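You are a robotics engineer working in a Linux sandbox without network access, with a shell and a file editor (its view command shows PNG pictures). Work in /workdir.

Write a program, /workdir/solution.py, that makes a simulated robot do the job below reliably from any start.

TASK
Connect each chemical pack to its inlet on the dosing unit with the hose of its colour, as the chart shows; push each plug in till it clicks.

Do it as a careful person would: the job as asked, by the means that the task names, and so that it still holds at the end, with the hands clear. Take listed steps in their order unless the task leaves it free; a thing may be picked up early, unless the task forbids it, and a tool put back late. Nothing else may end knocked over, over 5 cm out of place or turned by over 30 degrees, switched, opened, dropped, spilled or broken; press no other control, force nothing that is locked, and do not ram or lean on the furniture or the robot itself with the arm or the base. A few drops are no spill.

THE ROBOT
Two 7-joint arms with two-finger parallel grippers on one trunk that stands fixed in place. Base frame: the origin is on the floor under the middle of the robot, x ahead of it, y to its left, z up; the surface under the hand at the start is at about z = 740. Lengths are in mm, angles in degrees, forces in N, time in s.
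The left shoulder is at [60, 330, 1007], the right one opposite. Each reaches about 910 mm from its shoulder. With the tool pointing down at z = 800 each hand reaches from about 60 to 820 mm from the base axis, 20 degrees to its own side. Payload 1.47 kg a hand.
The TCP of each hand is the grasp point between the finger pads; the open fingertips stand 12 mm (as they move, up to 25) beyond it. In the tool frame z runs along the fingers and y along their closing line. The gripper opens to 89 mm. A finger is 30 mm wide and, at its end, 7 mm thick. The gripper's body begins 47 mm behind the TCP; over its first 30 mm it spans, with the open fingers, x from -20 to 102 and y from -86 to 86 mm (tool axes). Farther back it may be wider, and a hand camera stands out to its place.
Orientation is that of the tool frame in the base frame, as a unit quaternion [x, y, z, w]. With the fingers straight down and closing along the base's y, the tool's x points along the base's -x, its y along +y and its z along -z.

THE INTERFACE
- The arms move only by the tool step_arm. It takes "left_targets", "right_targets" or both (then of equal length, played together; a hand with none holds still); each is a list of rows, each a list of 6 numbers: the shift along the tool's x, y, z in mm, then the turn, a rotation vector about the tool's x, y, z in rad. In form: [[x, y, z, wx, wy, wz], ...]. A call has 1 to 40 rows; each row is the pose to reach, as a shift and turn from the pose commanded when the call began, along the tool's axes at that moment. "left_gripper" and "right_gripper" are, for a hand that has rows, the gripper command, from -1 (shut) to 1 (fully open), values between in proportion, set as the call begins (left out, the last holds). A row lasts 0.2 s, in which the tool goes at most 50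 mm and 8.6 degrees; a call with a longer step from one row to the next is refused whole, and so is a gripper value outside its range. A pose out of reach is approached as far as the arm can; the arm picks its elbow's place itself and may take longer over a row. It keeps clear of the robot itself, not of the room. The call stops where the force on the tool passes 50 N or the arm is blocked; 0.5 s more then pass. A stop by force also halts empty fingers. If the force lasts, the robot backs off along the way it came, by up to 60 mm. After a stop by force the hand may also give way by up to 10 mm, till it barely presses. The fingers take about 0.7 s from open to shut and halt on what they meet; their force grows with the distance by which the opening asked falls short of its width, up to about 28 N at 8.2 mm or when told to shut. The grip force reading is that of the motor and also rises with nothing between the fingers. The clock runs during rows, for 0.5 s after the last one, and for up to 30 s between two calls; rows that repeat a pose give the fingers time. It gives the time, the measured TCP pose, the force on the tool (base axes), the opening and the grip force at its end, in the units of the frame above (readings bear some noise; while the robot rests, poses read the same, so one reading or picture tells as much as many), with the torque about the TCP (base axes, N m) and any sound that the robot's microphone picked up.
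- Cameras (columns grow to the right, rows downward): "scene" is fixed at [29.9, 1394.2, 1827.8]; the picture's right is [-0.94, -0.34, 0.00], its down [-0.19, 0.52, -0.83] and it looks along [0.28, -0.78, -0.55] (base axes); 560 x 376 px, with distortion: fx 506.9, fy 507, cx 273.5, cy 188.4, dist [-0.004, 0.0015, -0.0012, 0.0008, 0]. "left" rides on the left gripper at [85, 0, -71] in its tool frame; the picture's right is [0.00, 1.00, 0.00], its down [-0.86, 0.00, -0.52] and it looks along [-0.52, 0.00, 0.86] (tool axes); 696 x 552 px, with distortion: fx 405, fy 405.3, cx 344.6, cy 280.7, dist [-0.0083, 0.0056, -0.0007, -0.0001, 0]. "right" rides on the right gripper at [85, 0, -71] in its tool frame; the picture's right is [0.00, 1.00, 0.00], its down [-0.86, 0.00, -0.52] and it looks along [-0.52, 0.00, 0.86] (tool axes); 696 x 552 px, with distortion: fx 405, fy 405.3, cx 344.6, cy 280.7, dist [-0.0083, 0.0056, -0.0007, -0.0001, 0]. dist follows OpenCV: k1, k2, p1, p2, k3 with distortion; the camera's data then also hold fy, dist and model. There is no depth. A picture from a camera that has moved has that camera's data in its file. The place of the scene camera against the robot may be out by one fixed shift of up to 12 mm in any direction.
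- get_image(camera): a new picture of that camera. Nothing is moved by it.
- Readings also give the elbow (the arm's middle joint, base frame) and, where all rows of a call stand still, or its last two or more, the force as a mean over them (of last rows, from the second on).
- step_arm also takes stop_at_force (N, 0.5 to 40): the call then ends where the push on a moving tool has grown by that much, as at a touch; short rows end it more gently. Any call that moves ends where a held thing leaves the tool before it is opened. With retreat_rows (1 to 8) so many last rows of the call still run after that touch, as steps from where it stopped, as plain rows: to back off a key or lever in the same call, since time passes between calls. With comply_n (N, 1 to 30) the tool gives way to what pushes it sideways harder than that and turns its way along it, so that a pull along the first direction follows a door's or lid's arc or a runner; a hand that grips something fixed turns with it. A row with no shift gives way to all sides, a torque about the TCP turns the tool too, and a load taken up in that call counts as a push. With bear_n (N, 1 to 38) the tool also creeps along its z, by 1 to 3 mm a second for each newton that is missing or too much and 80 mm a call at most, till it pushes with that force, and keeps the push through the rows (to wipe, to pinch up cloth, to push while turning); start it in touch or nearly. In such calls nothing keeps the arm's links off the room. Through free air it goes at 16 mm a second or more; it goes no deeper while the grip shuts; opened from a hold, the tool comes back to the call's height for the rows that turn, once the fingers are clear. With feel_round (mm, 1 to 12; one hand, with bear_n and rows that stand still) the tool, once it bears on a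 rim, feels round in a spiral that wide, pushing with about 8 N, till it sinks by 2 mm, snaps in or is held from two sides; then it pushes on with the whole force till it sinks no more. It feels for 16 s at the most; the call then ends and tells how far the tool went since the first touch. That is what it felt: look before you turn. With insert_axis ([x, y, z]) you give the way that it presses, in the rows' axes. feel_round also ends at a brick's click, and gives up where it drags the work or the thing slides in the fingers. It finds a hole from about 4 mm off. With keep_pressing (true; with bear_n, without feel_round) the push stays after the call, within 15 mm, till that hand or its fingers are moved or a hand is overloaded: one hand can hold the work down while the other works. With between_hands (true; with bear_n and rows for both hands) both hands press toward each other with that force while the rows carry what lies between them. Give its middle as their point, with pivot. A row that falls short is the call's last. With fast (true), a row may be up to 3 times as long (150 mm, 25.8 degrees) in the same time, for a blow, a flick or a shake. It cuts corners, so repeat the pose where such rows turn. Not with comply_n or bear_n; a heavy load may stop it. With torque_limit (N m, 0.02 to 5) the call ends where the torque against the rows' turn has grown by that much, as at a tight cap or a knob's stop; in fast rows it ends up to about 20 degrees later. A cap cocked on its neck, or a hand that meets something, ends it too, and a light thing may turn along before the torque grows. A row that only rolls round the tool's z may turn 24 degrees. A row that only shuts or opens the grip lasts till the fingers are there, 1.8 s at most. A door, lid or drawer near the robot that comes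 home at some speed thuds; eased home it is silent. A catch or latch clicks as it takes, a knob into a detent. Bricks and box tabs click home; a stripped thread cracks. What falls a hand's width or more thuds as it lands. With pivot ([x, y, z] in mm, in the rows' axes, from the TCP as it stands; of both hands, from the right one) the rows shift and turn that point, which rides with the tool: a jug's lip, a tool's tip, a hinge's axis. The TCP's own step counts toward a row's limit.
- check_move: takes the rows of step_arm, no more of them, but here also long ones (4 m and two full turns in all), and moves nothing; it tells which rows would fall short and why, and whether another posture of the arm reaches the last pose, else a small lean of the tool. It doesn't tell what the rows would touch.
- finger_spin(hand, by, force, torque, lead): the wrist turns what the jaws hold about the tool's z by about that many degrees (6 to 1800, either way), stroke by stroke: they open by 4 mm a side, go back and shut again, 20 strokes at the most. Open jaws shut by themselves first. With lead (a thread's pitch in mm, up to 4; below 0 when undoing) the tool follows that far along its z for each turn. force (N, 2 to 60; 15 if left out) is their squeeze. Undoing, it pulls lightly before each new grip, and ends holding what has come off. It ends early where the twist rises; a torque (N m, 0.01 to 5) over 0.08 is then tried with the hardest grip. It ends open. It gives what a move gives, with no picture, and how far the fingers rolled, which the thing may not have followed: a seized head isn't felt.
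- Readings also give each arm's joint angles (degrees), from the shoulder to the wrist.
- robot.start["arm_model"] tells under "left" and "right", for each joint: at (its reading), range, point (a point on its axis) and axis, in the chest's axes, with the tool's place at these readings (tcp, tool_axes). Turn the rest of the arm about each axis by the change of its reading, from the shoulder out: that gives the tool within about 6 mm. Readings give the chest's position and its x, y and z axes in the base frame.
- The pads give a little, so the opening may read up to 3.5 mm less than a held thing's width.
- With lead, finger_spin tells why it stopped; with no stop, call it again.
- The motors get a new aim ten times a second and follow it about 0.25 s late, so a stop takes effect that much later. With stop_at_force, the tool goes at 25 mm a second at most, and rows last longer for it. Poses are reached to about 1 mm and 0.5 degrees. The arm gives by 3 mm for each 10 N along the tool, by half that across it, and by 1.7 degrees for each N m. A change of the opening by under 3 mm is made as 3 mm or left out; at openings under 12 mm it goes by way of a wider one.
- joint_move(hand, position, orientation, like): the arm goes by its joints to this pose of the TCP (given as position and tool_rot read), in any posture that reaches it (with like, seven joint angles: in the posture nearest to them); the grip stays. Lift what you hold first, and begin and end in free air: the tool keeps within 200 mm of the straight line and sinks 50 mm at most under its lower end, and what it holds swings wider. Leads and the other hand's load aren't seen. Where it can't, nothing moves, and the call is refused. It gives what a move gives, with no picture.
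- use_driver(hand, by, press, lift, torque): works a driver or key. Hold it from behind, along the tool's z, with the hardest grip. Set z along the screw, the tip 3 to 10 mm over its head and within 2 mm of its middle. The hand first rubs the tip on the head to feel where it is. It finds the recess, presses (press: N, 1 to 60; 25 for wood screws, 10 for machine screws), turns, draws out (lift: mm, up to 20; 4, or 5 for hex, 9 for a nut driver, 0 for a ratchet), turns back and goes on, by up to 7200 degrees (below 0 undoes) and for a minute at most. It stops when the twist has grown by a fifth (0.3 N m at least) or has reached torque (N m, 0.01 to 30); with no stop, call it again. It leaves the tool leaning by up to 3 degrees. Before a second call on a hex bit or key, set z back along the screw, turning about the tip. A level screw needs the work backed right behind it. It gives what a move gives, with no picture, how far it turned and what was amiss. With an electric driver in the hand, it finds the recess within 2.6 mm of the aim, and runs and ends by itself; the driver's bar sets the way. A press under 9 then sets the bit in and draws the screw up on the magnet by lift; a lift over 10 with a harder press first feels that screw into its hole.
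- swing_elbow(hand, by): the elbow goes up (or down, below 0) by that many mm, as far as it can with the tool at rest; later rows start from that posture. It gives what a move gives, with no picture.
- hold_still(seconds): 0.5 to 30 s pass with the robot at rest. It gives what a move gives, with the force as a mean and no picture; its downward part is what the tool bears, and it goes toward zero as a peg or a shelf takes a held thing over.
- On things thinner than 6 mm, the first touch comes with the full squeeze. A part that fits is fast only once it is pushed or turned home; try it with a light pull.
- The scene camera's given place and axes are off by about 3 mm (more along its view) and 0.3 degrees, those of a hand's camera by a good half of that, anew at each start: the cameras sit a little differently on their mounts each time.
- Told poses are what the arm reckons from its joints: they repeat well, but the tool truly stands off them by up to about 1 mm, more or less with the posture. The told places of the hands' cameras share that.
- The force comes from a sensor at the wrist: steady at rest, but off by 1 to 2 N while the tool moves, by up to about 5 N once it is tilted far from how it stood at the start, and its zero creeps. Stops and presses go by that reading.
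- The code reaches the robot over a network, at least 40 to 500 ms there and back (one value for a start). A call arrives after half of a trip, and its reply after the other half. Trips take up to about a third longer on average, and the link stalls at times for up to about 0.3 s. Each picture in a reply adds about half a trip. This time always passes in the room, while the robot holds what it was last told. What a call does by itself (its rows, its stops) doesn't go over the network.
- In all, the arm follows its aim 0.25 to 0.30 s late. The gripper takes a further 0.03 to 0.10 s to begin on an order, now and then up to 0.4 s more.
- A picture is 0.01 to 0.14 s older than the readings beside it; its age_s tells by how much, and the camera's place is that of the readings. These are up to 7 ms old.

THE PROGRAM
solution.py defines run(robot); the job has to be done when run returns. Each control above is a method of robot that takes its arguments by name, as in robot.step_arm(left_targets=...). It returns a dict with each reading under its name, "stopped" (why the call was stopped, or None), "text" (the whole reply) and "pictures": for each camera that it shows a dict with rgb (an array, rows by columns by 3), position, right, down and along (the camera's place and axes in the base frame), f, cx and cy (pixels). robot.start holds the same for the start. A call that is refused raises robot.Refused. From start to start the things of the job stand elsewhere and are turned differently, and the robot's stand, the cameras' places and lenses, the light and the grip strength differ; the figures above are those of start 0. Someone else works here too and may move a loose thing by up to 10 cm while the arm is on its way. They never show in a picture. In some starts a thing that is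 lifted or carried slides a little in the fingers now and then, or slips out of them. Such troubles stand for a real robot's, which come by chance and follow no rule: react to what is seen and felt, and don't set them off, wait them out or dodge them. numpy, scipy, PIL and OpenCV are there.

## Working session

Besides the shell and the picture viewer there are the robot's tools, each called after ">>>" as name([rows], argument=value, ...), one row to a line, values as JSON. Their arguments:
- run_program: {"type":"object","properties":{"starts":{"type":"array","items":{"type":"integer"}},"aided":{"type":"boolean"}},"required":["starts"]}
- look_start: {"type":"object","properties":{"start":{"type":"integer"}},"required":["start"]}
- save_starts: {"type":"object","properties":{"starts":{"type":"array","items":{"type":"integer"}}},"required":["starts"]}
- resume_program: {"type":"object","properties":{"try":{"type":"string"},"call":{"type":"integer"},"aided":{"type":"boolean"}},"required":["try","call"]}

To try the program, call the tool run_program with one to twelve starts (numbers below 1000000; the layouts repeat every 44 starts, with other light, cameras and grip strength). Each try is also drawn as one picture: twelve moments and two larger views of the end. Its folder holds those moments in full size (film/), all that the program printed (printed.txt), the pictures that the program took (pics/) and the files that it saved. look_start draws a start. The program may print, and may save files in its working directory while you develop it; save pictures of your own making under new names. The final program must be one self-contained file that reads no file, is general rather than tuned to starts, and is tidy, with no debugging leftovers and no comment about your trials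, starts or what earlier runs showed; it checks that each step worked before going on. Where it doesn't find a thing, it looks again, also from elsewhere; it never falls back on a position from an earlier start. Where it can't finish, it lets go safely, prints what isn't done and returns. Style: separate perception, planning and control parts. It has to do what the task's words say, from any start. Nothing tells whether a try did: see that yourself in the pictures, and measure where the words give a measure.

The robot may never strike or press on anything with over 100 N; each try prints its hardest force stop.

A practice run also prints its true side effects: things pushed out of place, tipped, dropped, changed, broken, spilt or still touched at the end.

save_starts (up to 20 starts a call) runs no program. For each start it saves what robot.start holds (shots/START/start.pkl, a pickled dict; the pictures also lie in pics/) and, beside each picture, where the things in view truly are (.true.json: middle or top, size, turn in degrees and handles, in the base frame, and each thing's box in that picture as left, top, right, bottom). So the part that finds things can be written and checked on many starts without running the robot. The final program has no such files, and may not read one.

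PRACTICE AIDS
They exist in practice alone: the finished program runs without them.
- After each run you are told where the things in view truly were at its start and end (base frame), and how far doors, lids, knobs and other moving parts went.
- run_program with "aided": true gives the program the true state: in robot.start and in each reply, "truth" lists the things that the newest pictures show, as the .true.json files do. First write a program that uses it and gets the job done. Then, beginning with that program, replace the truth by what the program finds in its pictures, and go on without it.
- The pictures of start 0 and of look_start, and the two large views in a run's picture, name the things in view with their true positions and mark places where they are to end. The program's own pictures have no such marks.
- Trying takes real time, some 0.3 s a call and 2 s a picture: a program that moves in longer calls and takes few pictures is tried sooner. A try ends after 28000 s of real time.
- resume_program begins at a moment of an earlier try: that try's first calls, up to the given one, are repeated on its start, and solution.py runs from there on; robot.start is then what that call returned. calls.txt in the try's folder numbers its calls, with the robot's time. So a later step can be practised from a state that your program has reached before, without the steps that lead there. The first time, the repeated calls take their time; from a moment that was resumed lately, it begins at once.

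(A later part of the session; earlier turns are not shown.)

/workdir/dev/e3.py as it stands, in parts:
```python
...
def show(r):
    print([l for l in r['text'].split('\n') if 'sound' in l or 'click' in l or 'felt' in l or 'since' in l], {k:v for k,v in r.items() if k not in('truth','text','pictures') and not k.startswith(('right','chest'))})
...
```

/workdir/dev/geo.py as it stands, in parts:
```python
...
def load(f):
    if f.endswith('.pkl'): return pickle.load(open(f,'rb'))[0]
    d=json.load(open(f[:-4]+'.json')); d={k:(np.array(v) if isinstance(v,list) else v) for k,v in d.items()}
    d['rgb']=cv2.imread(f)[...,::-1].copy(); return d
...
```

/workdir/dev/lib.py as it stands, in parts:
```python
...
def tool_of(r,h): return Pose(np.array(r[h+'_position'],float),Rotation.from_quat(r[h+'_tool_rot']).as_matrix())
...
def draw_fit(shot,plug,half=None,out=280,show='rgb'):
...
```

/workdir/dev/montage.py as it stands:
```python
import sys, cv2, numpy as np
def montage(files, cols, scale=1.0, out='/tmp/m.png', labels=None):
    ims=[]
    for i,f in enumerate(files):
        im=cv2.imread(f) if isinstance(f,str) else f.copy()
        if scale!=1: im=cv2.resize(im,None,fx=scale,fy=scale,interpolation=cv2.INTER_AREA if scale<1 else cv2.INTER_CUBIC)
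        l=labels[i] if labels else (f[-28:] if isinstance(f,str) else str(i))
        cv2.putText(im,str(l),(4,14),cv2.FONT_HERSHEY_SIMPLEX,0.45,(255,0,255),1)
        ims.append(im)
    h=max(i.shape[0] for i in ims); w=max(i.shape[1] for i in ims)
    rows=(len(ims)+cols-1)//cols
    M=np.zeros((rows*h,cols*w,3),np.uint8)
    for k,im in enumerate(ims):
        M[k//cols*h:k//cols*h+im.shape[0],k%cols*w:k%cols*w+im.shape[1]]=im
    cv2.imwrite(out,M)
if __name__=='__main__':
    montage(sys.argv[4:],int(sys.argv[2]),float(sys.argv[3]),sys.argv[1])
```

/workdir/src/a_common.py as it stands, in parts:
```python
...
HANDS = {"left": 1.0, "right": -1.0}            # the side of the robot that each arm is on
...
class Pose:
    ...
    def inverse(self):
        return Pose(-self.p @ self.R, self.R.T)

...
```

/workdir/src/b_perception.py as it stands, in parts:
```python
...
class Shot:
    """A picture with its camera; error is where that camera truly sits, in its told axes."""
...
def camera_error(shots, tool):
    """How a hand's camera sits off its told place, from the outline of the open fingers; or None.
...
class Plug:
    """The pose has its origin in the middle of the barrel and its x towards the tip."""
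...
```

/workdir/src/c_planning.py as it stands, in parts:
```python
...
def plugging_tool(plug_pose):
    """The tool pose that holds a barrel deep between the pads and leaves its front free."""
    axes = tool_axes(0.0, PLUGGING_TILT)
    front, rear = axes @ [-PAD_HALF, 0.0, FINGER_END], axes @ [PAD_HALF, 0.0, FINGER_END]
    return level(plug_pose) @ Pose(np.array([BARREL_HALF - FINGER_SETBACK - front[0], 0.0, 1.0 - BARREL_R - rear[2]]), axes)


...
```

View /workdir/runs/009_start9/film.png

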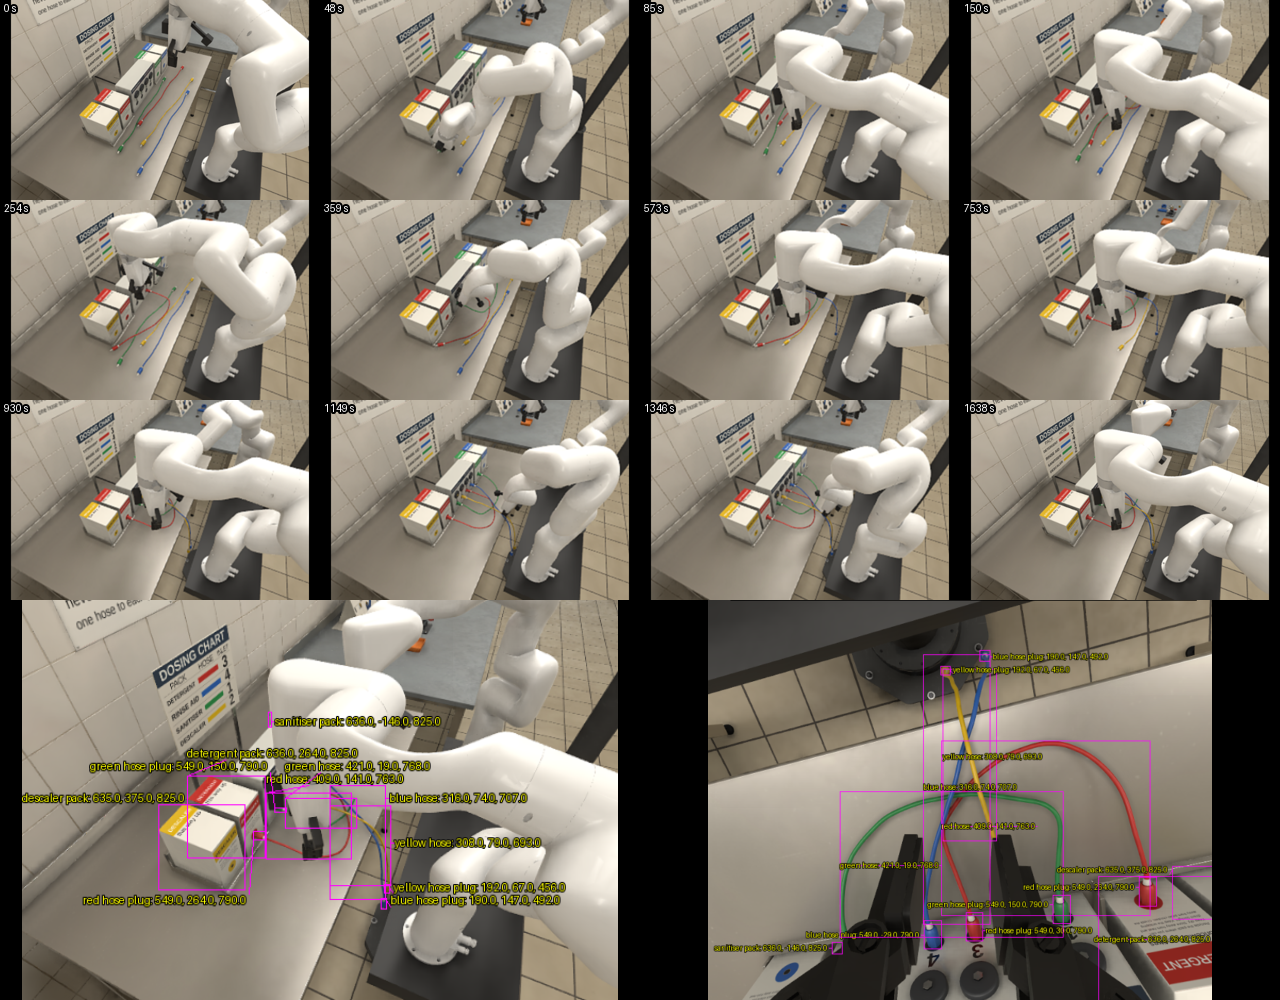

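```bash
cd /workdir; grep -v '  \. ' runs/009_start9/log.txt | cut -c1-230 | head -75; sed -n '/> connect/,/< insert/p' runs/009_start9/log.txt | head -40 | cut -c1-200
```

```text
#6 < camera_error P(-0.5 -2.4 -1.0|0.1 0.0 0.0)
#6 < camera_error P(-0.9 -1.5 -0.6|-0.2 0.0 0.0)
#6 < find_packs {red:[559.1 264.6 790.7], yellow:[559.0 374.4 790.6], green:[558.5 -143.6 790.9], blue:[560.6 -253.4 789.6]}
#21 < read_chart {red:1, yellow:2, green:3, blue:0}
#24 < look_over Scene(r:494,244/85 y:421,348/82 y:340,-225/-98 b:327,-94/-94 g:509,425/90 r:445,-332/-95 g:516,-154/-89 b:369,482/86)
#24 < choose (Grasp(shift left P(502.5 424.5 770.6|90.3 0.2 -18.0) c12.3), green, Plug(green P(509.5 424.6 749.0|90.4 -0.2 0.0) q0.92))
#29 fit table (27, 29) Plug(green P(510.2 425.0 747.7|91.1 -1.6 4.1) q0.94) delta P(0.5 -0.3 -1.3|0.5 -1.4 4.1)
#29 < inspect (Plug(green P(510.2 425.0 747.7|91.1 -1.6 4.1) q0.92), Grasp(shift left P(502.6 424.2 771.0|90.6 1.7 -18.0) c12.9))
#29 > shift_plug (Plug(green P(510.2 425.0 747.7|91.1 -1.6 4.1) q0.92), Grasp(shift left P(502.6 424.2 771.0|90.6 1.7 -18.0) c12.9), green-inlet@[559.3 149.7 790.0])
#29 < free_place P(476.2 424.9 749.0|91.1 0.0 0.0)
#35 < descend 1.19
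#40 < descend 0.00
#46 < look_over Scene(y:421,348/82 y:340,-225/-98 g:515,-148/-91 b:327,-94/-94 r:494,244/85 g:477,426/101 r:445,-332/-95 b:369,482/86)
#46 < choose (Grasp(shift right P(508.0 -148.6 770.7|-90.8 -0.5 18.0) c12.3), green, Plug(green P(515.0 -148.4 749.0|-90.7 0.5 0.1) q1.00))
#51 fit table (49, 51) Plug(green P(516.2 -148.9 747.0|-90.7 -1.7 -0.8) q0.95) delta P(0.6 0.3 -2.0|-0.5 -1.5 -0.8)
#51 < inspect (Plug(green P(516.2 -148.9 747.0|-90.7 -1.7 -0.8) q0.97), Grasp(shift right P(508.4 -148.1 771.0|-90.1 1.8 18.0) c13.1))
#51 > shift_plug (Plug(green P(516.2 -148.9 747.0|-90.7 -1.7 -0.8) q0.97), Grasp(shift right P(508.4 -148.1 771.0|-90.1 1.8 18.0) c13.1), green-pack@[560.3 -143.5 789.3])
#51 < free_place P(429.8 -125.2 749.0|-90.7 0.0 0.0)
#57 < descend 0.00
#62 < descend 0.00
#68 < look_over Scene(y:340,-225/-98 g:427,-127/-101 b:327,-94/-93 y:421,348/82 r:494,244/86 g:479,440/102 b:369,482/86 r:445,-331/-95)
#68 < choose (Grasp(plug right P(446.4 -319.4 770.4|-94.7 24.1 0.0) c0.3), red, Plug(red P(445.4 -331.4 749.0|-94.7 -0.1 0.0) q0.90))
#73 fit table (71, 73) Plug(red P(445.3 -331.7 748.2|-94.0 0.3 3.8) q0.86) delta P(0.2 -0.2 -0.8|0.5 0.4 3.7)
#73 < inspect (Plug(red P(445.3 -331.7 748.2|-94.0 0.3 3.8) q0.92), Grasp(plug right P(446.2 -319.8 770.1|-94.0 23.7 0.0) c0.3))
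#73 > connect (Plug(red P(445.3 -331.7 748.2|-94.0 0.3 3.8) q0.92), Grasp(plug right P(446.2 -319.8 770.1|-94.0 23.7 0.0) c0.3), red-inlet@[559.3 30.0 790.1])
#79 < descend 0.00
#84 fit hand (84) Plug(red P(472.2 29.8 784.4|-0.1 0.3 -0.1) q0.59) delta P(0.5 0.0 0.5|-0.2 0.2 -0.1)
#84 hole 84 [-0.0 1.3 -0.5]
#84 < sight P(-3.2 0.0 24.6|-0.0 -24.1 0.0)
#84 > insert (right, P(-3.2 0.0 24.6|-0.0 -24.1 0.0), red-inlet@[559.3 31.3 789.6])
#90 < insert False
#92 fit hand (92) Plug(red P(471.7 31.3 783.5|-0.1 0.0 -0.2) q0.65) delta P(0.1 -0.3 -0.2|-0.3 -0.1 -0.1)
#92 hole 92 [0.0 -0.5 0.1]
#92 < sight P(-3.2 -0.0 24.8|-0.0 -23.9 0.0)
#92 > insert (right, P(-3.2 -0.0 24.8|-0.0 -23.9 0.0), red-inlet@[559.3 30.8 789.6])
#106 < press_home True
#108 < insert True
#112 < look_over Scene(y:340,-225/-98 b:327,-94/-94 y:421,348/82 r:493,400/90 g:422,-74/-92 b:369,482/86 g:506,492/94)
#112 < choose (Grasp(shift left P(505.7 491.5 767.5|93.7 0.1 0.0) c10.0), green, Plug(green P(505.7 491.5 749.0|93.7 -0.1 -0.1) q0.90))
#117 fit table (115, 117) Plug(green P(506.1 491.4 748.4|93.6 -0.2 -0.1) q0.91) delta P(0.1 0.0 -0.6|-0.1 -0.0 -0.1)
#117 < inspect (Plug(green P(506.1 491.4 748.4|93.6 -0.2 -0.1) q0.93), Grasp(shift left P(506.1 491.4 766.9|93.6 0.2 0.0) c10.0))
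#117 > shift_plug (Plug(green P(506.1 491.4 748.4|93.6 -0.2 -0.1) q0.93), Grasp(shift left P(506.1 491.4 766.9|93.6 0.2 0.0) c10.0), green-inlet@[559.3 149.7 790.0])
#117 < free_place P(476.0 483.4 749.0|93.6 0.0 0.0)
#123 < descend 0.00
#127 < descend 0.00
#130 > unwind (left)
#131 > unwind (right)
#135 < look_over Scene(y:421,348/81 y:340,-226/-98 b:328,-94/-94 g:418,-88/-96 g:476,483/93 b:369,482/86 r:537,431/62)
#135 < choose (Grasp(plug left P(476.6 471.2 770.4|93.3 24.1 0.0) c0.0), green, Plug(green P(476.0 483.3 749.0|93.3 -0.1 -0.1) q0.90))
#140 fit table (138, 140) Plug(green P(476.0 484.0 747.6|93.1 -1.1 -2.8) q0.79) delta P(0.6 0.3 -1.4|-0.4 -0.9 -2.8)
#140 < inspect (Plug(green P(476.0 484.0 747.6|93.1 -1.1 -2.8) q0.92), Grasp(plug left P(476.7 471.5 770.2|93.1 25.1 0.0) c0.0))
#140 > connect (Plug(green P(476.0 484.0 747.6|93.1 -1.1 -2.8) q0.92), Grasp(plug left P(476.7 471.5 770.2|93.1 25.1 0.0) c0.0), green-inlet@[559.3 149.7 790.0])
#146 < descend 0.00
#151 fit hand (151) Plug(green P(470.9 149.0 784.6|0.3 3.5 -0.2) q0.58) delta P(-0.3 0.2 0.3|0.0 3.4 0.0)
#151 hole 151 [-0.0 0.3 -0.2]
#151 < sight P(-1.9 0.0 25.1|-0.0 -27.1 0.0)
#151 > insert (left, P(-1.9 0.0 25.1|-0.0 -27.1 0.0), green-inlet@[559.3 150.0 789.8])
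#157 < insert False
#159 fit hand (159) Plug(green P(471.2 149.6 784.7|0.3 -0.1 -0.2) q0.61) delta P(0.0 -0.2 0.7|-0.3 -0.1 -0.1)
#159 hole 159 [0.0 -0.2 0.0]
#159 < sight P(-2.2 -0.0 24.5|-0.0 -27.1 0.0)
#159 > insert (left, P(-2.2 -0.0 24.5|-0.0 -27.1 0.0), green-inlet@[559.3 149.8 789.9])
#178 < press_home False
#180 < insert True
#180 > press_again (green-inlet@[559.3 149.8 789.9])
#182 fit socket (182) Plug(green P(541.3 149.8 789.9|-0.2 -1.0 -1.4) q0.86) delta P(-3.9 0.1 0.0|-0.4 -1.0 -1.4)
#182 fit socket (182) Plug(green P(541.3 149.8 789.9|-0.2 -1.0 -1.4) q0.86) delta P(1.0 0.1 0.0|-0.4 -1.0 -1.4)
#182 < check_socket (left, Plug(green P(541.3 149.8 789.9|-0.2 -1.0 -1.4) q0.86))
#186 < descend 0.00
#197 < press_home True
#203 < look_over Scene(y:409,339/66 y:340,-230/-93 b:327,-95/-93 b:369,482/86 g:468,-274/-68 r:523,404/40)
#203 < choose (Grasp(plug right P(463.1 -262.6 770.4|-68.0 23.9 0.0) c0.0), green, Plug(green P(467.6 -273.8 749.0|-68.0 0.1 0.1) q0.89))
#208 fit table (206, 208) Plug(green P(467.7 -274.1 748.9|-67.1 0.2 1.0) q0.85) delta P(0.2 -0.3 -0.1|0.4 0.3 1.2)
#208 < inspect (Plug(green P(467.7 -274.1 748.9|-67.1 0.2 1.0) q0.89), Grasp(plug right P(463.1 -263.0 770.3|-67.1 23.8 0.0) c0.0))
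#208 > connect (Plug(green P(467.7 -274.1 748.9|-67.1 0.2 1.0) q0.89), Grasp(plug right P(463.1 -263.0 770.3|-67.1 23.8 0.0) c0.0), green-pack@[560.3 -143.5 789.3])
#73 > connect (Plug(red P(445.3 -331.7 748.2|-94.0 0.3 3.8) q0.92), Grasp(plug right P(446.2 -319.8 770.1|-94.0 23.7 0.0) c0.3), red-inlet@[559.3 30.0 790.1])
#74    . r 1 P(445.1 -319.8 830.2|-94.3 23.8 -0.3) F [0.8 -0.4 -1.2] o23.5 J 28 3 -16 139 -30 49 -52 t119/110  
#75    . r 1 P(446.6 -320.2 830.3|-93.8 23.5 0.1) F [0.7 -0.3 -1.0] o23.5 J 27 2 -16 140 -30 48 -52 t120/111  
#76    . r 1 P(446.2 -320.4 829.4|-94.1 24.0 0.4) F [0.8 -0.2 -1.5] o23.5 J 27 3 -16 140 -30 49 -51 t121/111  
#77    . r 1 P(446.1 -319.3 830.4|-93.8 23.8 -0.3) F [1.0 0.0 -1.3] o23.5 J 27 3 -15 139 -30 49 -52 t122/112  
#78    . r 11 P(446.4 -319.4 776.2|-93.9 23.6 0.1) F [0.9 -0.3 -1.3] o23.5 J 26 11 -16 140 -32 40 -48 t125/113  
#79    . r 6 P(446.2 -319.5 770.1|-94.4 23.6 0.2) F [0.8 0.0 -1.0] o23.5 J 26 12 -16 140 -32 39 -48 t127/115  
#79 < descend 0.00
#80    . r 3 P(446.1 -319.5 770.0|-94.4 23.6 0.2) F [0.7 0.1 -1.2] o17.6 J 26 12 -16 140 -32 39 -48 t129/116  
#81    . r 20 P(444.8 -119.6 849.4|-39.9 23.7 -0.1) F [1.6 -1.1 -1.0] o17.6 J 38 3 -1 138 -37 40 -74 t141/136  
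#82    . r 12 P(444.2 28.8 850.2|0.1 23.8 -0.0) F [1.3 -1.6 -0.4] o17.6 J 44 12 3 128 -39 29 -101 t148/147  
#83    . r 6 P(459.4 29.8 805.6|0.1 23.8 -0.0) F [1.4 -1.2 0.1] o17.6 J 44 20 0 125 -45 24 -96 t150/150  
#84 fit hand (84) Plug(red P(472.2 29.8 784.4|-0.1 0.3 -0.1) q0.59) delta P(0.5 0.0 0.5|-0.2 0.2 -0.1)
#84 hole 84 [-0.0 1.3 -0.5]
#84 < sight P(-3.2 0.0 24.6|-0.0 -24.1 0.0)
#84 > insert (right, P(-3.2 0.0 24.6|-0.0 -24.1 0.0), red-inlet@[559.3 31.3 789.6])
#85    . r 8 P(514.8 31.1 811.3|0.0 24.2 0.2) F [1.6 -1.6 -0.5] o17.6 J 39 25 1 117 -41 24 -104 t153/156  
#86    . r 1 P(516.1 31.1 810.3|0.0 24.2 0.2) F [1.1 -1.4 -0.6] o17.6 J 39 25 1 117 -41 24 -104 t154/157  
#87    . r 1 P(514.5 31.8 810.3|0.1 24.0 -0.5) F [1.1 -1.3 -0.3] o17.6 J 39 25 2 117 -41 25 -104 t155/158  
#88    . r 1 P(515.9 31.4 811.1|0.4 24.2 0.4) F [1.5 -1.6 -0.6] o17.6 J 39 25 1 117 -41 24 -104 t156/160  
#89    . r 9 P(522.3 31.1 811.0|0.2 23.9 -0.0) F [-0.5 -1.7 -0.3] o17.6 J 38 26 2 116 -40 25 -106 t158/164 stopped in row 8 (right hand): the force on the tool changed by as much as was asked; the com
#90    . r 5 P(502.5 30.5 811.3|0.2 24.0 -0.0) F [1.5 -1.1 -0.2] o17.6 J 40 24 2 119 -42 25 -103 t160/166  
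#90 < insert False
#140 > connect (Plug(green P(476.0 484.0 747.6|93.1 -1.1 -2.8) q0.92), Grasp(plug left P(476.7 471.5 770.2|93.1 25.1 0.0) c0.0), green-inlet@[559.3 149.7 790.0])
#141    . l 1 P(476.8 470.9 830.2|93.4 25.3 -0.1) F [0.2 0.2 0.2] o23.5 J 51 14 -62 137 -23 36 -77 t262/274  
#142    . l 1 P(476.7 470.8 830.2|93.0 25.1 0.2) F [0.3 -0.2 0.3] o23.5 J 51 13 -61 137 -23 36 -78 t263/274  
#143    . l 1 P(477.2 472.0 830.1|93.0 25.1 0.2) F [0.3 0.1 0.2] o23.5 J 51 14 -61 137 -23 36 -78 t264/275  
#144    . l 1 P(475.8 471.4 830.4|93.2 25.3 -0.4) F [0.3 0.1 0.3] o23.5 J 52 13 -62 138 -24 35 -77 t266/276  
#145    . l 11 P(476.7 471.1 776.5|93.1 25.2 0.3) F [0.2 0.1 0.4] o23.5 J 42 24 -52 138 -16 26 -80 t269/277  
#146    . l 6 P(477.3 471.4 769.8|93.3 24.9 -0.3) F [0.3 0.0 0.2] o23.5 J 41 24 -51 138 -15 24 -80 t271/278  
#146 < descend 0.00
#147    . l 3 P(477.4 471.5 769.9|93.2 24.9 -0.5) F [0.3 -0.1 0.3] o17.6 J 41 24 -51 138 -15 24 -80 t272/279  
#148    . l 20 P(457.9 285.7 850.5|39.5 24.3 -0.0) F [0.9 0.4 0.1] o17.6 J 65 -14 -54 150 -58 35 -82 t284/297  
#149    . l 11 P(444.5 149.4 851.2|0.2 23.7 -0.2) F [0.5 0.2 -0.1] o17.6 J 78 -9 -54 150 -54 21 -109 t290/306  
#150    . l 6 P(459.1 148.8 806.9|0.3 23.7 -0.2) F [0.9 0.0 0.8] o17.6 J 76 7 -54 150 -41 5 -116 t292/309  
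#151 fit hand (151) Plug(green P(470.9 149.0 784.6|0.3 3.5 -0.2) q0.58) delta P(-0.3 0.2 0.3|0.0 3.4 0.0)
#151 hole 151 [-0.0 0.3 -0.2]
#151 < sight P(-1.9 0.0 25.1|-0.0 -27.1 0.0)
#151 > insert (left, P(-1.9 0.0 25.1|-0.0 -27.1 0.0), green-inlet@[559.3 150.0 789.8])
#152    . l 8 P(515.4 150.5 810.4|-0.0 27.3 0.0) F [0.5 0.4 0.1] o17.6 J 63 15 -43 143 -34 1 -123 t295/314  
```

```bash
cd /workdir && cat > dev/show.sh <<'E'
#!/bin/bash
# show.sh run from to
awk -v a=$2 -v b=$3 '{n=substr($1,2)+0; if(n>=a&&n<=b) print}' /workdir/runs/$1/log.txt | sed 's/stopped in row/STOP/; s/ ([a-z]* hand): the force on the tool changed by as much as was asked.*comm[^;]*//; s/ J [-0-9 ]* t/ t/' | cut -c1-${4:-150}
E
chmod +x dev/show.sh; dev/show.sh 009_start9 93 108; dev/show.sh 009_start9 152 180;  grep -h "STOP\|stopped in" runs/009_start9/log.txt | head -1 | cut -c100-500; grep -v '  \. ' runs/009_start6/log.txt | grep -v "> connect\|> shift\|inspect\|> insert\|< sight\|descend 0.00\|fit table" | cut -c1-170 | head -70
```

```text
#93    . r 8 P(515.0 30.4 810.8|0.1 24.0 -0.0) F [1.0 -1.5 -0.8] o17.6 t165/175  
#94    . r 1 P(515.8 30.4 810.7|0.2 23.9 -0.2) F [1.0 -1.6 -0.7] o17.6 t166/176  
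#95    . r 1 P(515.2 31.2 811.7|0.2 23.9 -0.2) F [1.2 -1.5 -0.4] o17.6 t168/178  
#96    . r 1 P(515.8 30.2 810.5|0.3 23.7 0.4) F [1.1 -1.3 -0.6] o17.6 t170/180  
#97    . r 9 P(522.5 31.3 811.0|-0.0 23.9 -0.1) F [-0.6 -1.5 -0.7] o17.6 t172/184 STOP 9
#98    . r 2 P(528.3 30.9 811.5|-0.4 22.3 1.4) F [-6.5 -5.6 -5.2] o17.6 t190/209  
#99    . r 2 P(528.3 30.9 811.5|-0.5 22.3 1.3) F [-9.4 -6.3 -3.2] o17.6 t191/211  
#100    . r 2 P(529.1 30.7 811.6|-0.2 22.3 1.3) F [-13.0 -6.4 -2.0] o17.6 t192/212  
#101    . r 2 P(529.5 30.7 811.8|-0.2 22.0 1.2) F [-15.1 -6.3 -2.4] o17.6 t193/213  
#102    . r 2 P(533.6 30.6 811.6|-0.1 22.1 1.3) F [-12.0 -5.1 -4.0] o17.6 t195/215  snap
#103    . r 2 P(533.5 30.4 811.4|0.1 22.4 1.6) F [-6.3 -2.4 -5.3] o17.6 t196/217  
#104    . r 2 P(533.5 30.4 811.3|-0.0 22.6 1.8) F [-2.5 -1.6 -5.2] o17.6 t197/218  
#105    . r 2 P(533.4 30.3 811.3|-0.1 22.7 1.9) F [-1.7 -1.1 -5.9] o17.6 t198/219  
#106    . r 2 P(533.4 30.3 811.2|0.0 22.8 1.9) F [-2.2 -1.7 -4.1] o17.6 t200/221  
#106 < press_home True
#107    . r 3 P(533.4 30.2 811.2|0.0 22.7 1.9) F [1.0 -1.5 -0.4] o27.5 t202/223  
#108    . r 6 P(510.7 29.1 869.2|-0.0 23.1 2.1) F [0.8 -1.3 -0.4] o27.5 t204/224  
#108 < insert True
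#152    . l 8 P(515.4 150.5 810.4|-0.0 27.3 0.0) F [0.5 0.4 0.1] o17.6 t295/314  
#153    . l 1 P(515.5 149.6 811.3|-0.1 27.3 0.0) F [0.3 0.3 -0.2] o17.6 t296/316  
#154    . l 1 P(514.8 150.0 812.2|0.3 27.1 0.4) F [0.4 0.6 0.0] o17.6 t297/318  
#155    . l 1 P(514.8 150.1 810.7|0.3 26.9 -0.2) F [0.7 0.3 -0.2] o17.6 t298/320  
#156    . l 9 P(522.9 149.7 810.3|0.2 26.5 0.3) F [-1.7 -0.1 -1.7] o17.6 t301/325 STOP 9
#157    . l 5 P(503.3 149.6 810.9|-0.0 27.1 0.0) F [0.9 0.2 0.0] o17.6 t302/329  
#157 < insert False
#158    . l 6 P(458.0 149.7 805.5|0.6 27.2 -0.1) F [0.6 0.0 -0.3] o17.6 t304/333  
#159 fit hand (159) Plug(green P(471.2 149.6 784.7|0.3 -0.1 -0.2) q0.61) delta P(0.0 -0.2 0.7|-0.3 -0.1 -0.1)
#159 hole 159 [0.0 -0.2 0.0]
#159 < sight P(-2.2 -0.0 24.5|-0.0 -27.1 0.0)
#159 > insert (left, P(-2.2 -0.0 24.5|-0.0 -27.1 0.0), green-inlet@[559.3 149.8 789.9])
#160    . l 8 P(515.3 149.3 810.9|0.1 27.2 -0.1) F [0.4 0.1 0.1] o17.6 t307/338  
#161    . l 1 P(515.3 149.3 810.9|0.1 27.2 -0.1) F [0.2 0.0 0.1] o17.6 t308/339  
#162    . l 1 P(514.9 150.0 810.8|-0.0 27.0 0.4) F [0.3 0.2 0.0] o17.6 t309/340  
#163    . l 1 P(514.8 149.9 809.8|0.6 27.1 -0.1) F [0.6 -0.1 -0.2] o17.6 t310/341  
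#164    . l 9 P(522.8 149.8 810.2|0.1 26.7 -0.0) F [-1.9 0.1 0.3] o17.6 t313/345 STOP 9
#165    . l 2 P(529.3 151.0 813.1|-1.2 23.5 -0.2) F [-1.0 -0.4 -1.1] o17.6 t322/359 STOP 2 (left hand): it sank and bears again, or is held from two s
#166    . l 2 P(529.3 151.0 813.2|-1.3 23.4 -0.1) F [-6.1 0.6 1.7] o17.6 t324/360  
#167    . l 2 P(529.4 151.0 813.2|-1.3 23.2 0.0) F [-11.1 0.9 3.9] o17.6 t325/361  
#168    . l 2 P(529.5 151.0 813.3|-1.4 23.0 0.0) F [-14.4 1.7 4.1] o17.6 t326/362  
#169    . l 2 P(529.6 151.0 813.4|-1.5 22.7 0.2) F [-16.9 0.6 3.7] o17.6 t327/363  
#170    . l 2 P(529.8 151.0 813.5|-1.6 22.4 0.3) F [-20.5 0.7 3.9] o17.6 t328/364  
#171    . l 2 P(530.2 150.9 813.3|-1.6 22.0 0.3) F [-23.8 1.5 4.2] o17.6 t330/366  
#172    . l 2 P(530.3 150.9 813.4|-1.7 21.7 0.3) F [-26.4 0.2 3.7] o17.6 t331/367  
#173    . l 2 P(530.5 150.9 813.5|-1.8 21.4 0.5) F [-30.2 0.6 4.0] o17.6 t332/368  
#174    . l 2 P(530.7 150.9 813.6|-1.8 21.1 0.6) F [-33.8 1.2 3.7] o17.6 t333/369  
#175    . l 2 P(530.5 151.0 813.2|-1.7 21.8 0.3) F [-14.1 -2.2 -4.6] o17.6 t334/370  
#176    . l 2 P(530.4 151.0 813.1|-1.6 22.1 0.2) F [-7.5 -2.1 -7.4] o17.6 t336/372  
#177    . l 2 P(530.3 150.9 812.9|-1.5 22.5 0.1) F [-6.3 -1.5 -5.0] o17.6 t337/373  
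#178    . l 2 P(530.2 150.9 812.8|-1.4 22.8 0.2) F [-2.8 -1.7 -5.1] o17.6 t338/374  
#178 < press_home False
#179    . l 3 P(530.2 150.9 812.8|-1.4 22.8 0.0) F [0.5 0.0 0.0] o27.5 t340/376  
#180    . l 6 P(509.5 151.7 871.6|-1.4 23.4 -0.2) F [0.6 0.0 0.1] o27.5 t342/377  
#180 < insert True
#180 > press_again (green-inlet@[559.3 149.8 789.9])
158/164 stopped in row 8 (right hand): the force on the tool changed by as much as was asked; the commanded pose now lies on the row's line, as far along as the tool got 
#6 < camera_error P(-1.1 0.7 -2.9|0.1 0.0 0.0)
#6 < camera_error P(0.5 0.3 0.1|0.1 0.0 0.0)
#6 < find_packs {red:[509.3 264.6 790.1], yellow:[509.3 374.3 790.2], green:[509.9 -145.3 790.0], blue:[509.0 -255.3 790.6]}
#21 < read_chart {red:1, yellow:2, green:3, blue:0}
#24 < look_over Scene(r:330,245/95 g:449,289/98 b:298,348/87 b:268,-233/-93 y:486,-194/-88 y:403,381/91 g:394,-285/-98 r:379,-334/-85)
#24 < choose (Grasp(shift left P(445.6 288.8 769.0|97.7 -0.3 -10.0) c11.1), green, Plug(green P(449.1 289.2 749.0|97.6 0.3 -0.1) q1.00))
#29 < free_place P(370.6 265.6 749.0|98.2 0.0 0.0)
#46 < look_over Scene(r:329,245/95 g:368,265/101 b:298,348/87 b:269,-233/-93 y:486,-194/-87 y:403,381/91 g:396,-307/-102 r:379,-334/-85)
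#46 < choose (Grasp(plug left P(370.5 253.2 770.3|100.7 24.7 0.0) c0.0), green, Plug(green P(368.2 265.3 749.0|100.7 -0.7 -0.3) q1.00))
#57 < descend 1.08
#62 fit hand (62) Plug(green P(422.3 150.3 782.9|-0.3 2.5 0.0) q0.61) delta P(0.2 0.1 0.6|-0.3 2.4 -0.1)
#62 hole 62 [-0.0 -0.2 0.2]
#68 < insert False
#70 fit hand (70) Plug(green P(422.4 149.9 783.8|-1.1 1.4 -0.4) q0.57) delta P(0.2 0.0 0.4|-0.8 1.5 -0.2)
#70 hole 70 [-0.0 -0.3 0.1]
#85 < press_home True
#87 < insert True
#91 < look_over Scene(r:330,245/95 b:298,348/87 b:269,-233/-93 y:486,-193/-88 y:403,381/91 r:379,-334/-85 g:413,-333/-78)
#91 < choose (Grasp(plug right P(377.9 -321.6 770.4|-85.2 24.1 0.0) c0.3), red, Plug(red P(378.9 -333.7 749.0|-85.2 -0.1 0.2) q0.86))
#107 fit hand (107) Plug(red P(421.5 30.0 782.9|0.2 -2.8 -0.0) q0.66) delta P(-0.5 -0.2 -0.3|-0.1 -3.0 -0.0)
#107 hole 107 [0.0 0.6 0.8]
#113 < insert False
#115 fit hand (115) Plug(red P(421.4 29.6 783.5|-0.0 -2.3 -0.2) q0.66) delta P(-0.1 -0.1 0.1|-0.1 -2.6 -0.0)
#115 hole 115 [-0.0 -0.1 0.1]
#115 TROUBLE the red plug has slid in the fingers
#124 < look_over Scene(b:293,348/68 r:368,-56/-58 b:271,-223/-86 y:486,-193/-88 y:403,381/91 r:391,466/56 g:412,-332/-77)
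#124 < choose (Grasp(plug right P(408.9 -320.5 770.4|-77.4 24.0 0.0) c0.0), green, Plug(green P(411.6 -332.3 749.0|-77.4 -0.0 -0.0) q0.86))
#136 fit hand (136) Plug(green P(421.3 -145.0 785.7|-0.6 0.7 -0.3) q0.60) delta P(-0.1 -0.0 0.9|-0.9 0.7 -0.2)
#136 hole 136 [0.0 0.3 -0.1]
#142 < insert False
#144 fit hand (144) Plug(green P(421.5 -144.5 784.2|-0.8 0.0 -0.1) q0.65) delta P(-0.3 -0.1 0.2|-0.6 0.2 -0.3)
#144 hole 144 [-0.0 -0.3 0.0]
#163 < press_home True
#165 < insert True
#169 < look_over Scene(b:293,348/69 b:271,-222/-81 r:323,-57/-58 y:486,-193/-88 y:403,381/91 r:398,470/54)
#169 < choose (Grasp(plug left P(403.5 368.7 770.4|91.0 24.2 0.0) c0.0), yellow, Plug(yellow P(403.3 380.9 749.0|91.0 -0.2 0.1) q0.92))
#184 fit hand (184) Plug(yellow P(421.5 374.6 785.4|0.3 -0.5 -0.2) q0.66) delta P(0.1 0.3 0.3|0.1 -0.6 -0.1)
#184 hole 184 [0.0 0.5 -1.4]
#198 < press_home True
#200 < insert True
#201 > unwind (right)
#205 < look_over Scene(b:293,348/69 r:323,-57/-57 y:449,-85/-58 b:271,-222/-81 r:398,470/54)
#205 < choose (Grasp(plug left P(390.7 460.6 770.5|54.3 23.6 0.0) c0.0), red, Plug(red P(397.6 470.3 749.0|54.3 0.4 -0.4) q0.88))
#219 fit hand (219) Plug(red P(422.2 266.2 784.0|-0.2 -1.5 0.3) q0.65) delta P(0.3 0.1 0.4|-0.4 -1.4 -0.1)
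#219 hole 219 [-0.0 -0.1 0.2]
#225 < insert False
#227 fit hand (227) Plug(red P(421.6 265.3 783.0|-0.1 -0.2 -0.0) q0.69) delta P(-0.1 0.3 -0.6|-0.5 -0.2 -0.1)
#227 hole 227 [0.0 0.1 -0.3]
#243 < press_home False
#245 < insert True
#245 > press_again (red-pack@[509.5 264.9 789.2])
#247 fit socket (247) Plug(red P(491.1 264.9 789.2|-0.3 0.1 1.2) q0.53) delta P(-4.4 -0.0 0.0|-0.3 0.1 1.2)
#247 fit socket (247) Plug(red P(491.0 264.9 789.3|-0.3 0.1 1.2) q0.53) delta P(0.5 -0.0 0.0|-0.3 0.1 1.2)
#247 < check_socket (left, Plug(red P(491.1 264.9 789.2|-0.3 0.1 1.2) q0.53))
#262 < press_home True
#268 < look_over Scene(b:292,351/74 r:325,-67/-42 b:271,-222/-80 y:449,-85/-58)
#268 < choose (Grasp(plug left P(288.8 339.1 770.4|73.8 24.2 0.0) c0.3), blue, Plug(blue P(292.2 350.7 749.0|73.8 -0.2 -0.1) q1.00))
#284 fit hand (284) Plug(blue P(422.4 -30.4 784.2|-0.2 0.9 -0.2) q0.62) delta P(0.1 0.0 0.6|-0.1 0.9 0.0)
#284 hole 284 [0.0 0.4 -0.2]
#290 < insert False
#292 fit hand (292) Plug(blue P(421.9 -30.1 784.0|-0.3 0.6 0.1) q0.61) delta P(-0.1 0.1 0.2|-0.2 0.6 0.0)
#292 hole 292 [-0.0 -0.0 0.1]
#311 < press_home False
#313 < insert True
#313 > press_again (blue-inlet@[509.8 -30.1 789.1])
#316 fit socket (316) Plug(blue P(491.7 -30.0 789.1|-0.1 -1.0 0.2) q0.88) delta P(-4.1 0.0 0.0|-0.1 -1.0 0.2)
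#316 fit socket (316) Plug(blue P(491.7 -30.0 789.1|-0.1 -1.0 0.2) q0.88) delta P(0.8 0.0 0.0|-0.1 -1.0 0.2)
#316 < check_socket (right, Plug(blue P(491.7 -30.0 789.1|-0.1 -1.0 0.2) q0.88))
#321 < descend 58.31
#321 TROUBLE the fingers came down on something
```

```bash
cd /workdir && cat >> dev/lib.py <<'E'
class Run:
    def __init__(s,name):
        s.d='/workdir/runs/'+name; s.R=[None]
        with open(s.d+'/replies.pkl','rb') as f:
            while True:
                try: s.R.append(pickle.load(f))
                except EOFError: break
        s.start=pickle.load(open(s.d+'/start.pkl','rb'))
        s.err={}
        for h in HANDS:
            ns=[n for n in range(1,7) if s.R[n][0]=='get_image' and s.R[n][1]['camera']==h]
            s.err[h]=camera_error([Shot(s.start['pictures'][h])]+[Shot(s.pic(n)) for n in ns],tool_of(s.start,h))
    def hand(s,n): return s.R[n][1]['camera']
    def pic(s,n):
        p=dict(s.R[n][2]['pictures'][s.hand(n)]); p['rgb']=cv2.imread(s.d+'/p%03d.png'%n)[...,::-1].copy(); return p
    def shot(s,n): return Shot(s.pic(n),s.err[s.hand(n)])
    def tool(s,n,h=None):
        h=h or s.hand(n)
        while h+'_position' not in s.R[n][2]: n-=1
        return tool_of(s.R[n][2],h)
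    def lines(s,key): return [l for l in open(s.d+'/log.txt') if key in l]
NOMINAL=plugging_tool(Pose(np.zeros(3),np.eye(3))).inverse()
E
cat > /tmp/t8.py <<'E'
exec(open('/workdir/dev/lib.py').read())
ims=[];L=[]
for name,ns in(('009_start9',(84,151)),('009_start6',(62,107,136,184,219,284))):
    r=Run(name)
    for n in ns:
        col=[l for l in r.lines('fit hand') if l.startswith('#%d '%n)][0].split('Plug(')[1].split()[0]
        sh=r.shot(n); p=Plug(col,r.tool(n)@NOMINAL,0)
        ims+=[draw_fit(sh,p,half=75,out=400),draw_fit(sh,p,half=75,out=400,show='f')]; L+=[n,'']
print(r.R[62][2].keys())
montage(ims,4,1,'/tmp/m.png',L)
E
python3 /tmp/t8.py
```

```text
dict_keys(['stopped', 'text', 'taken', 'pictures'])
```

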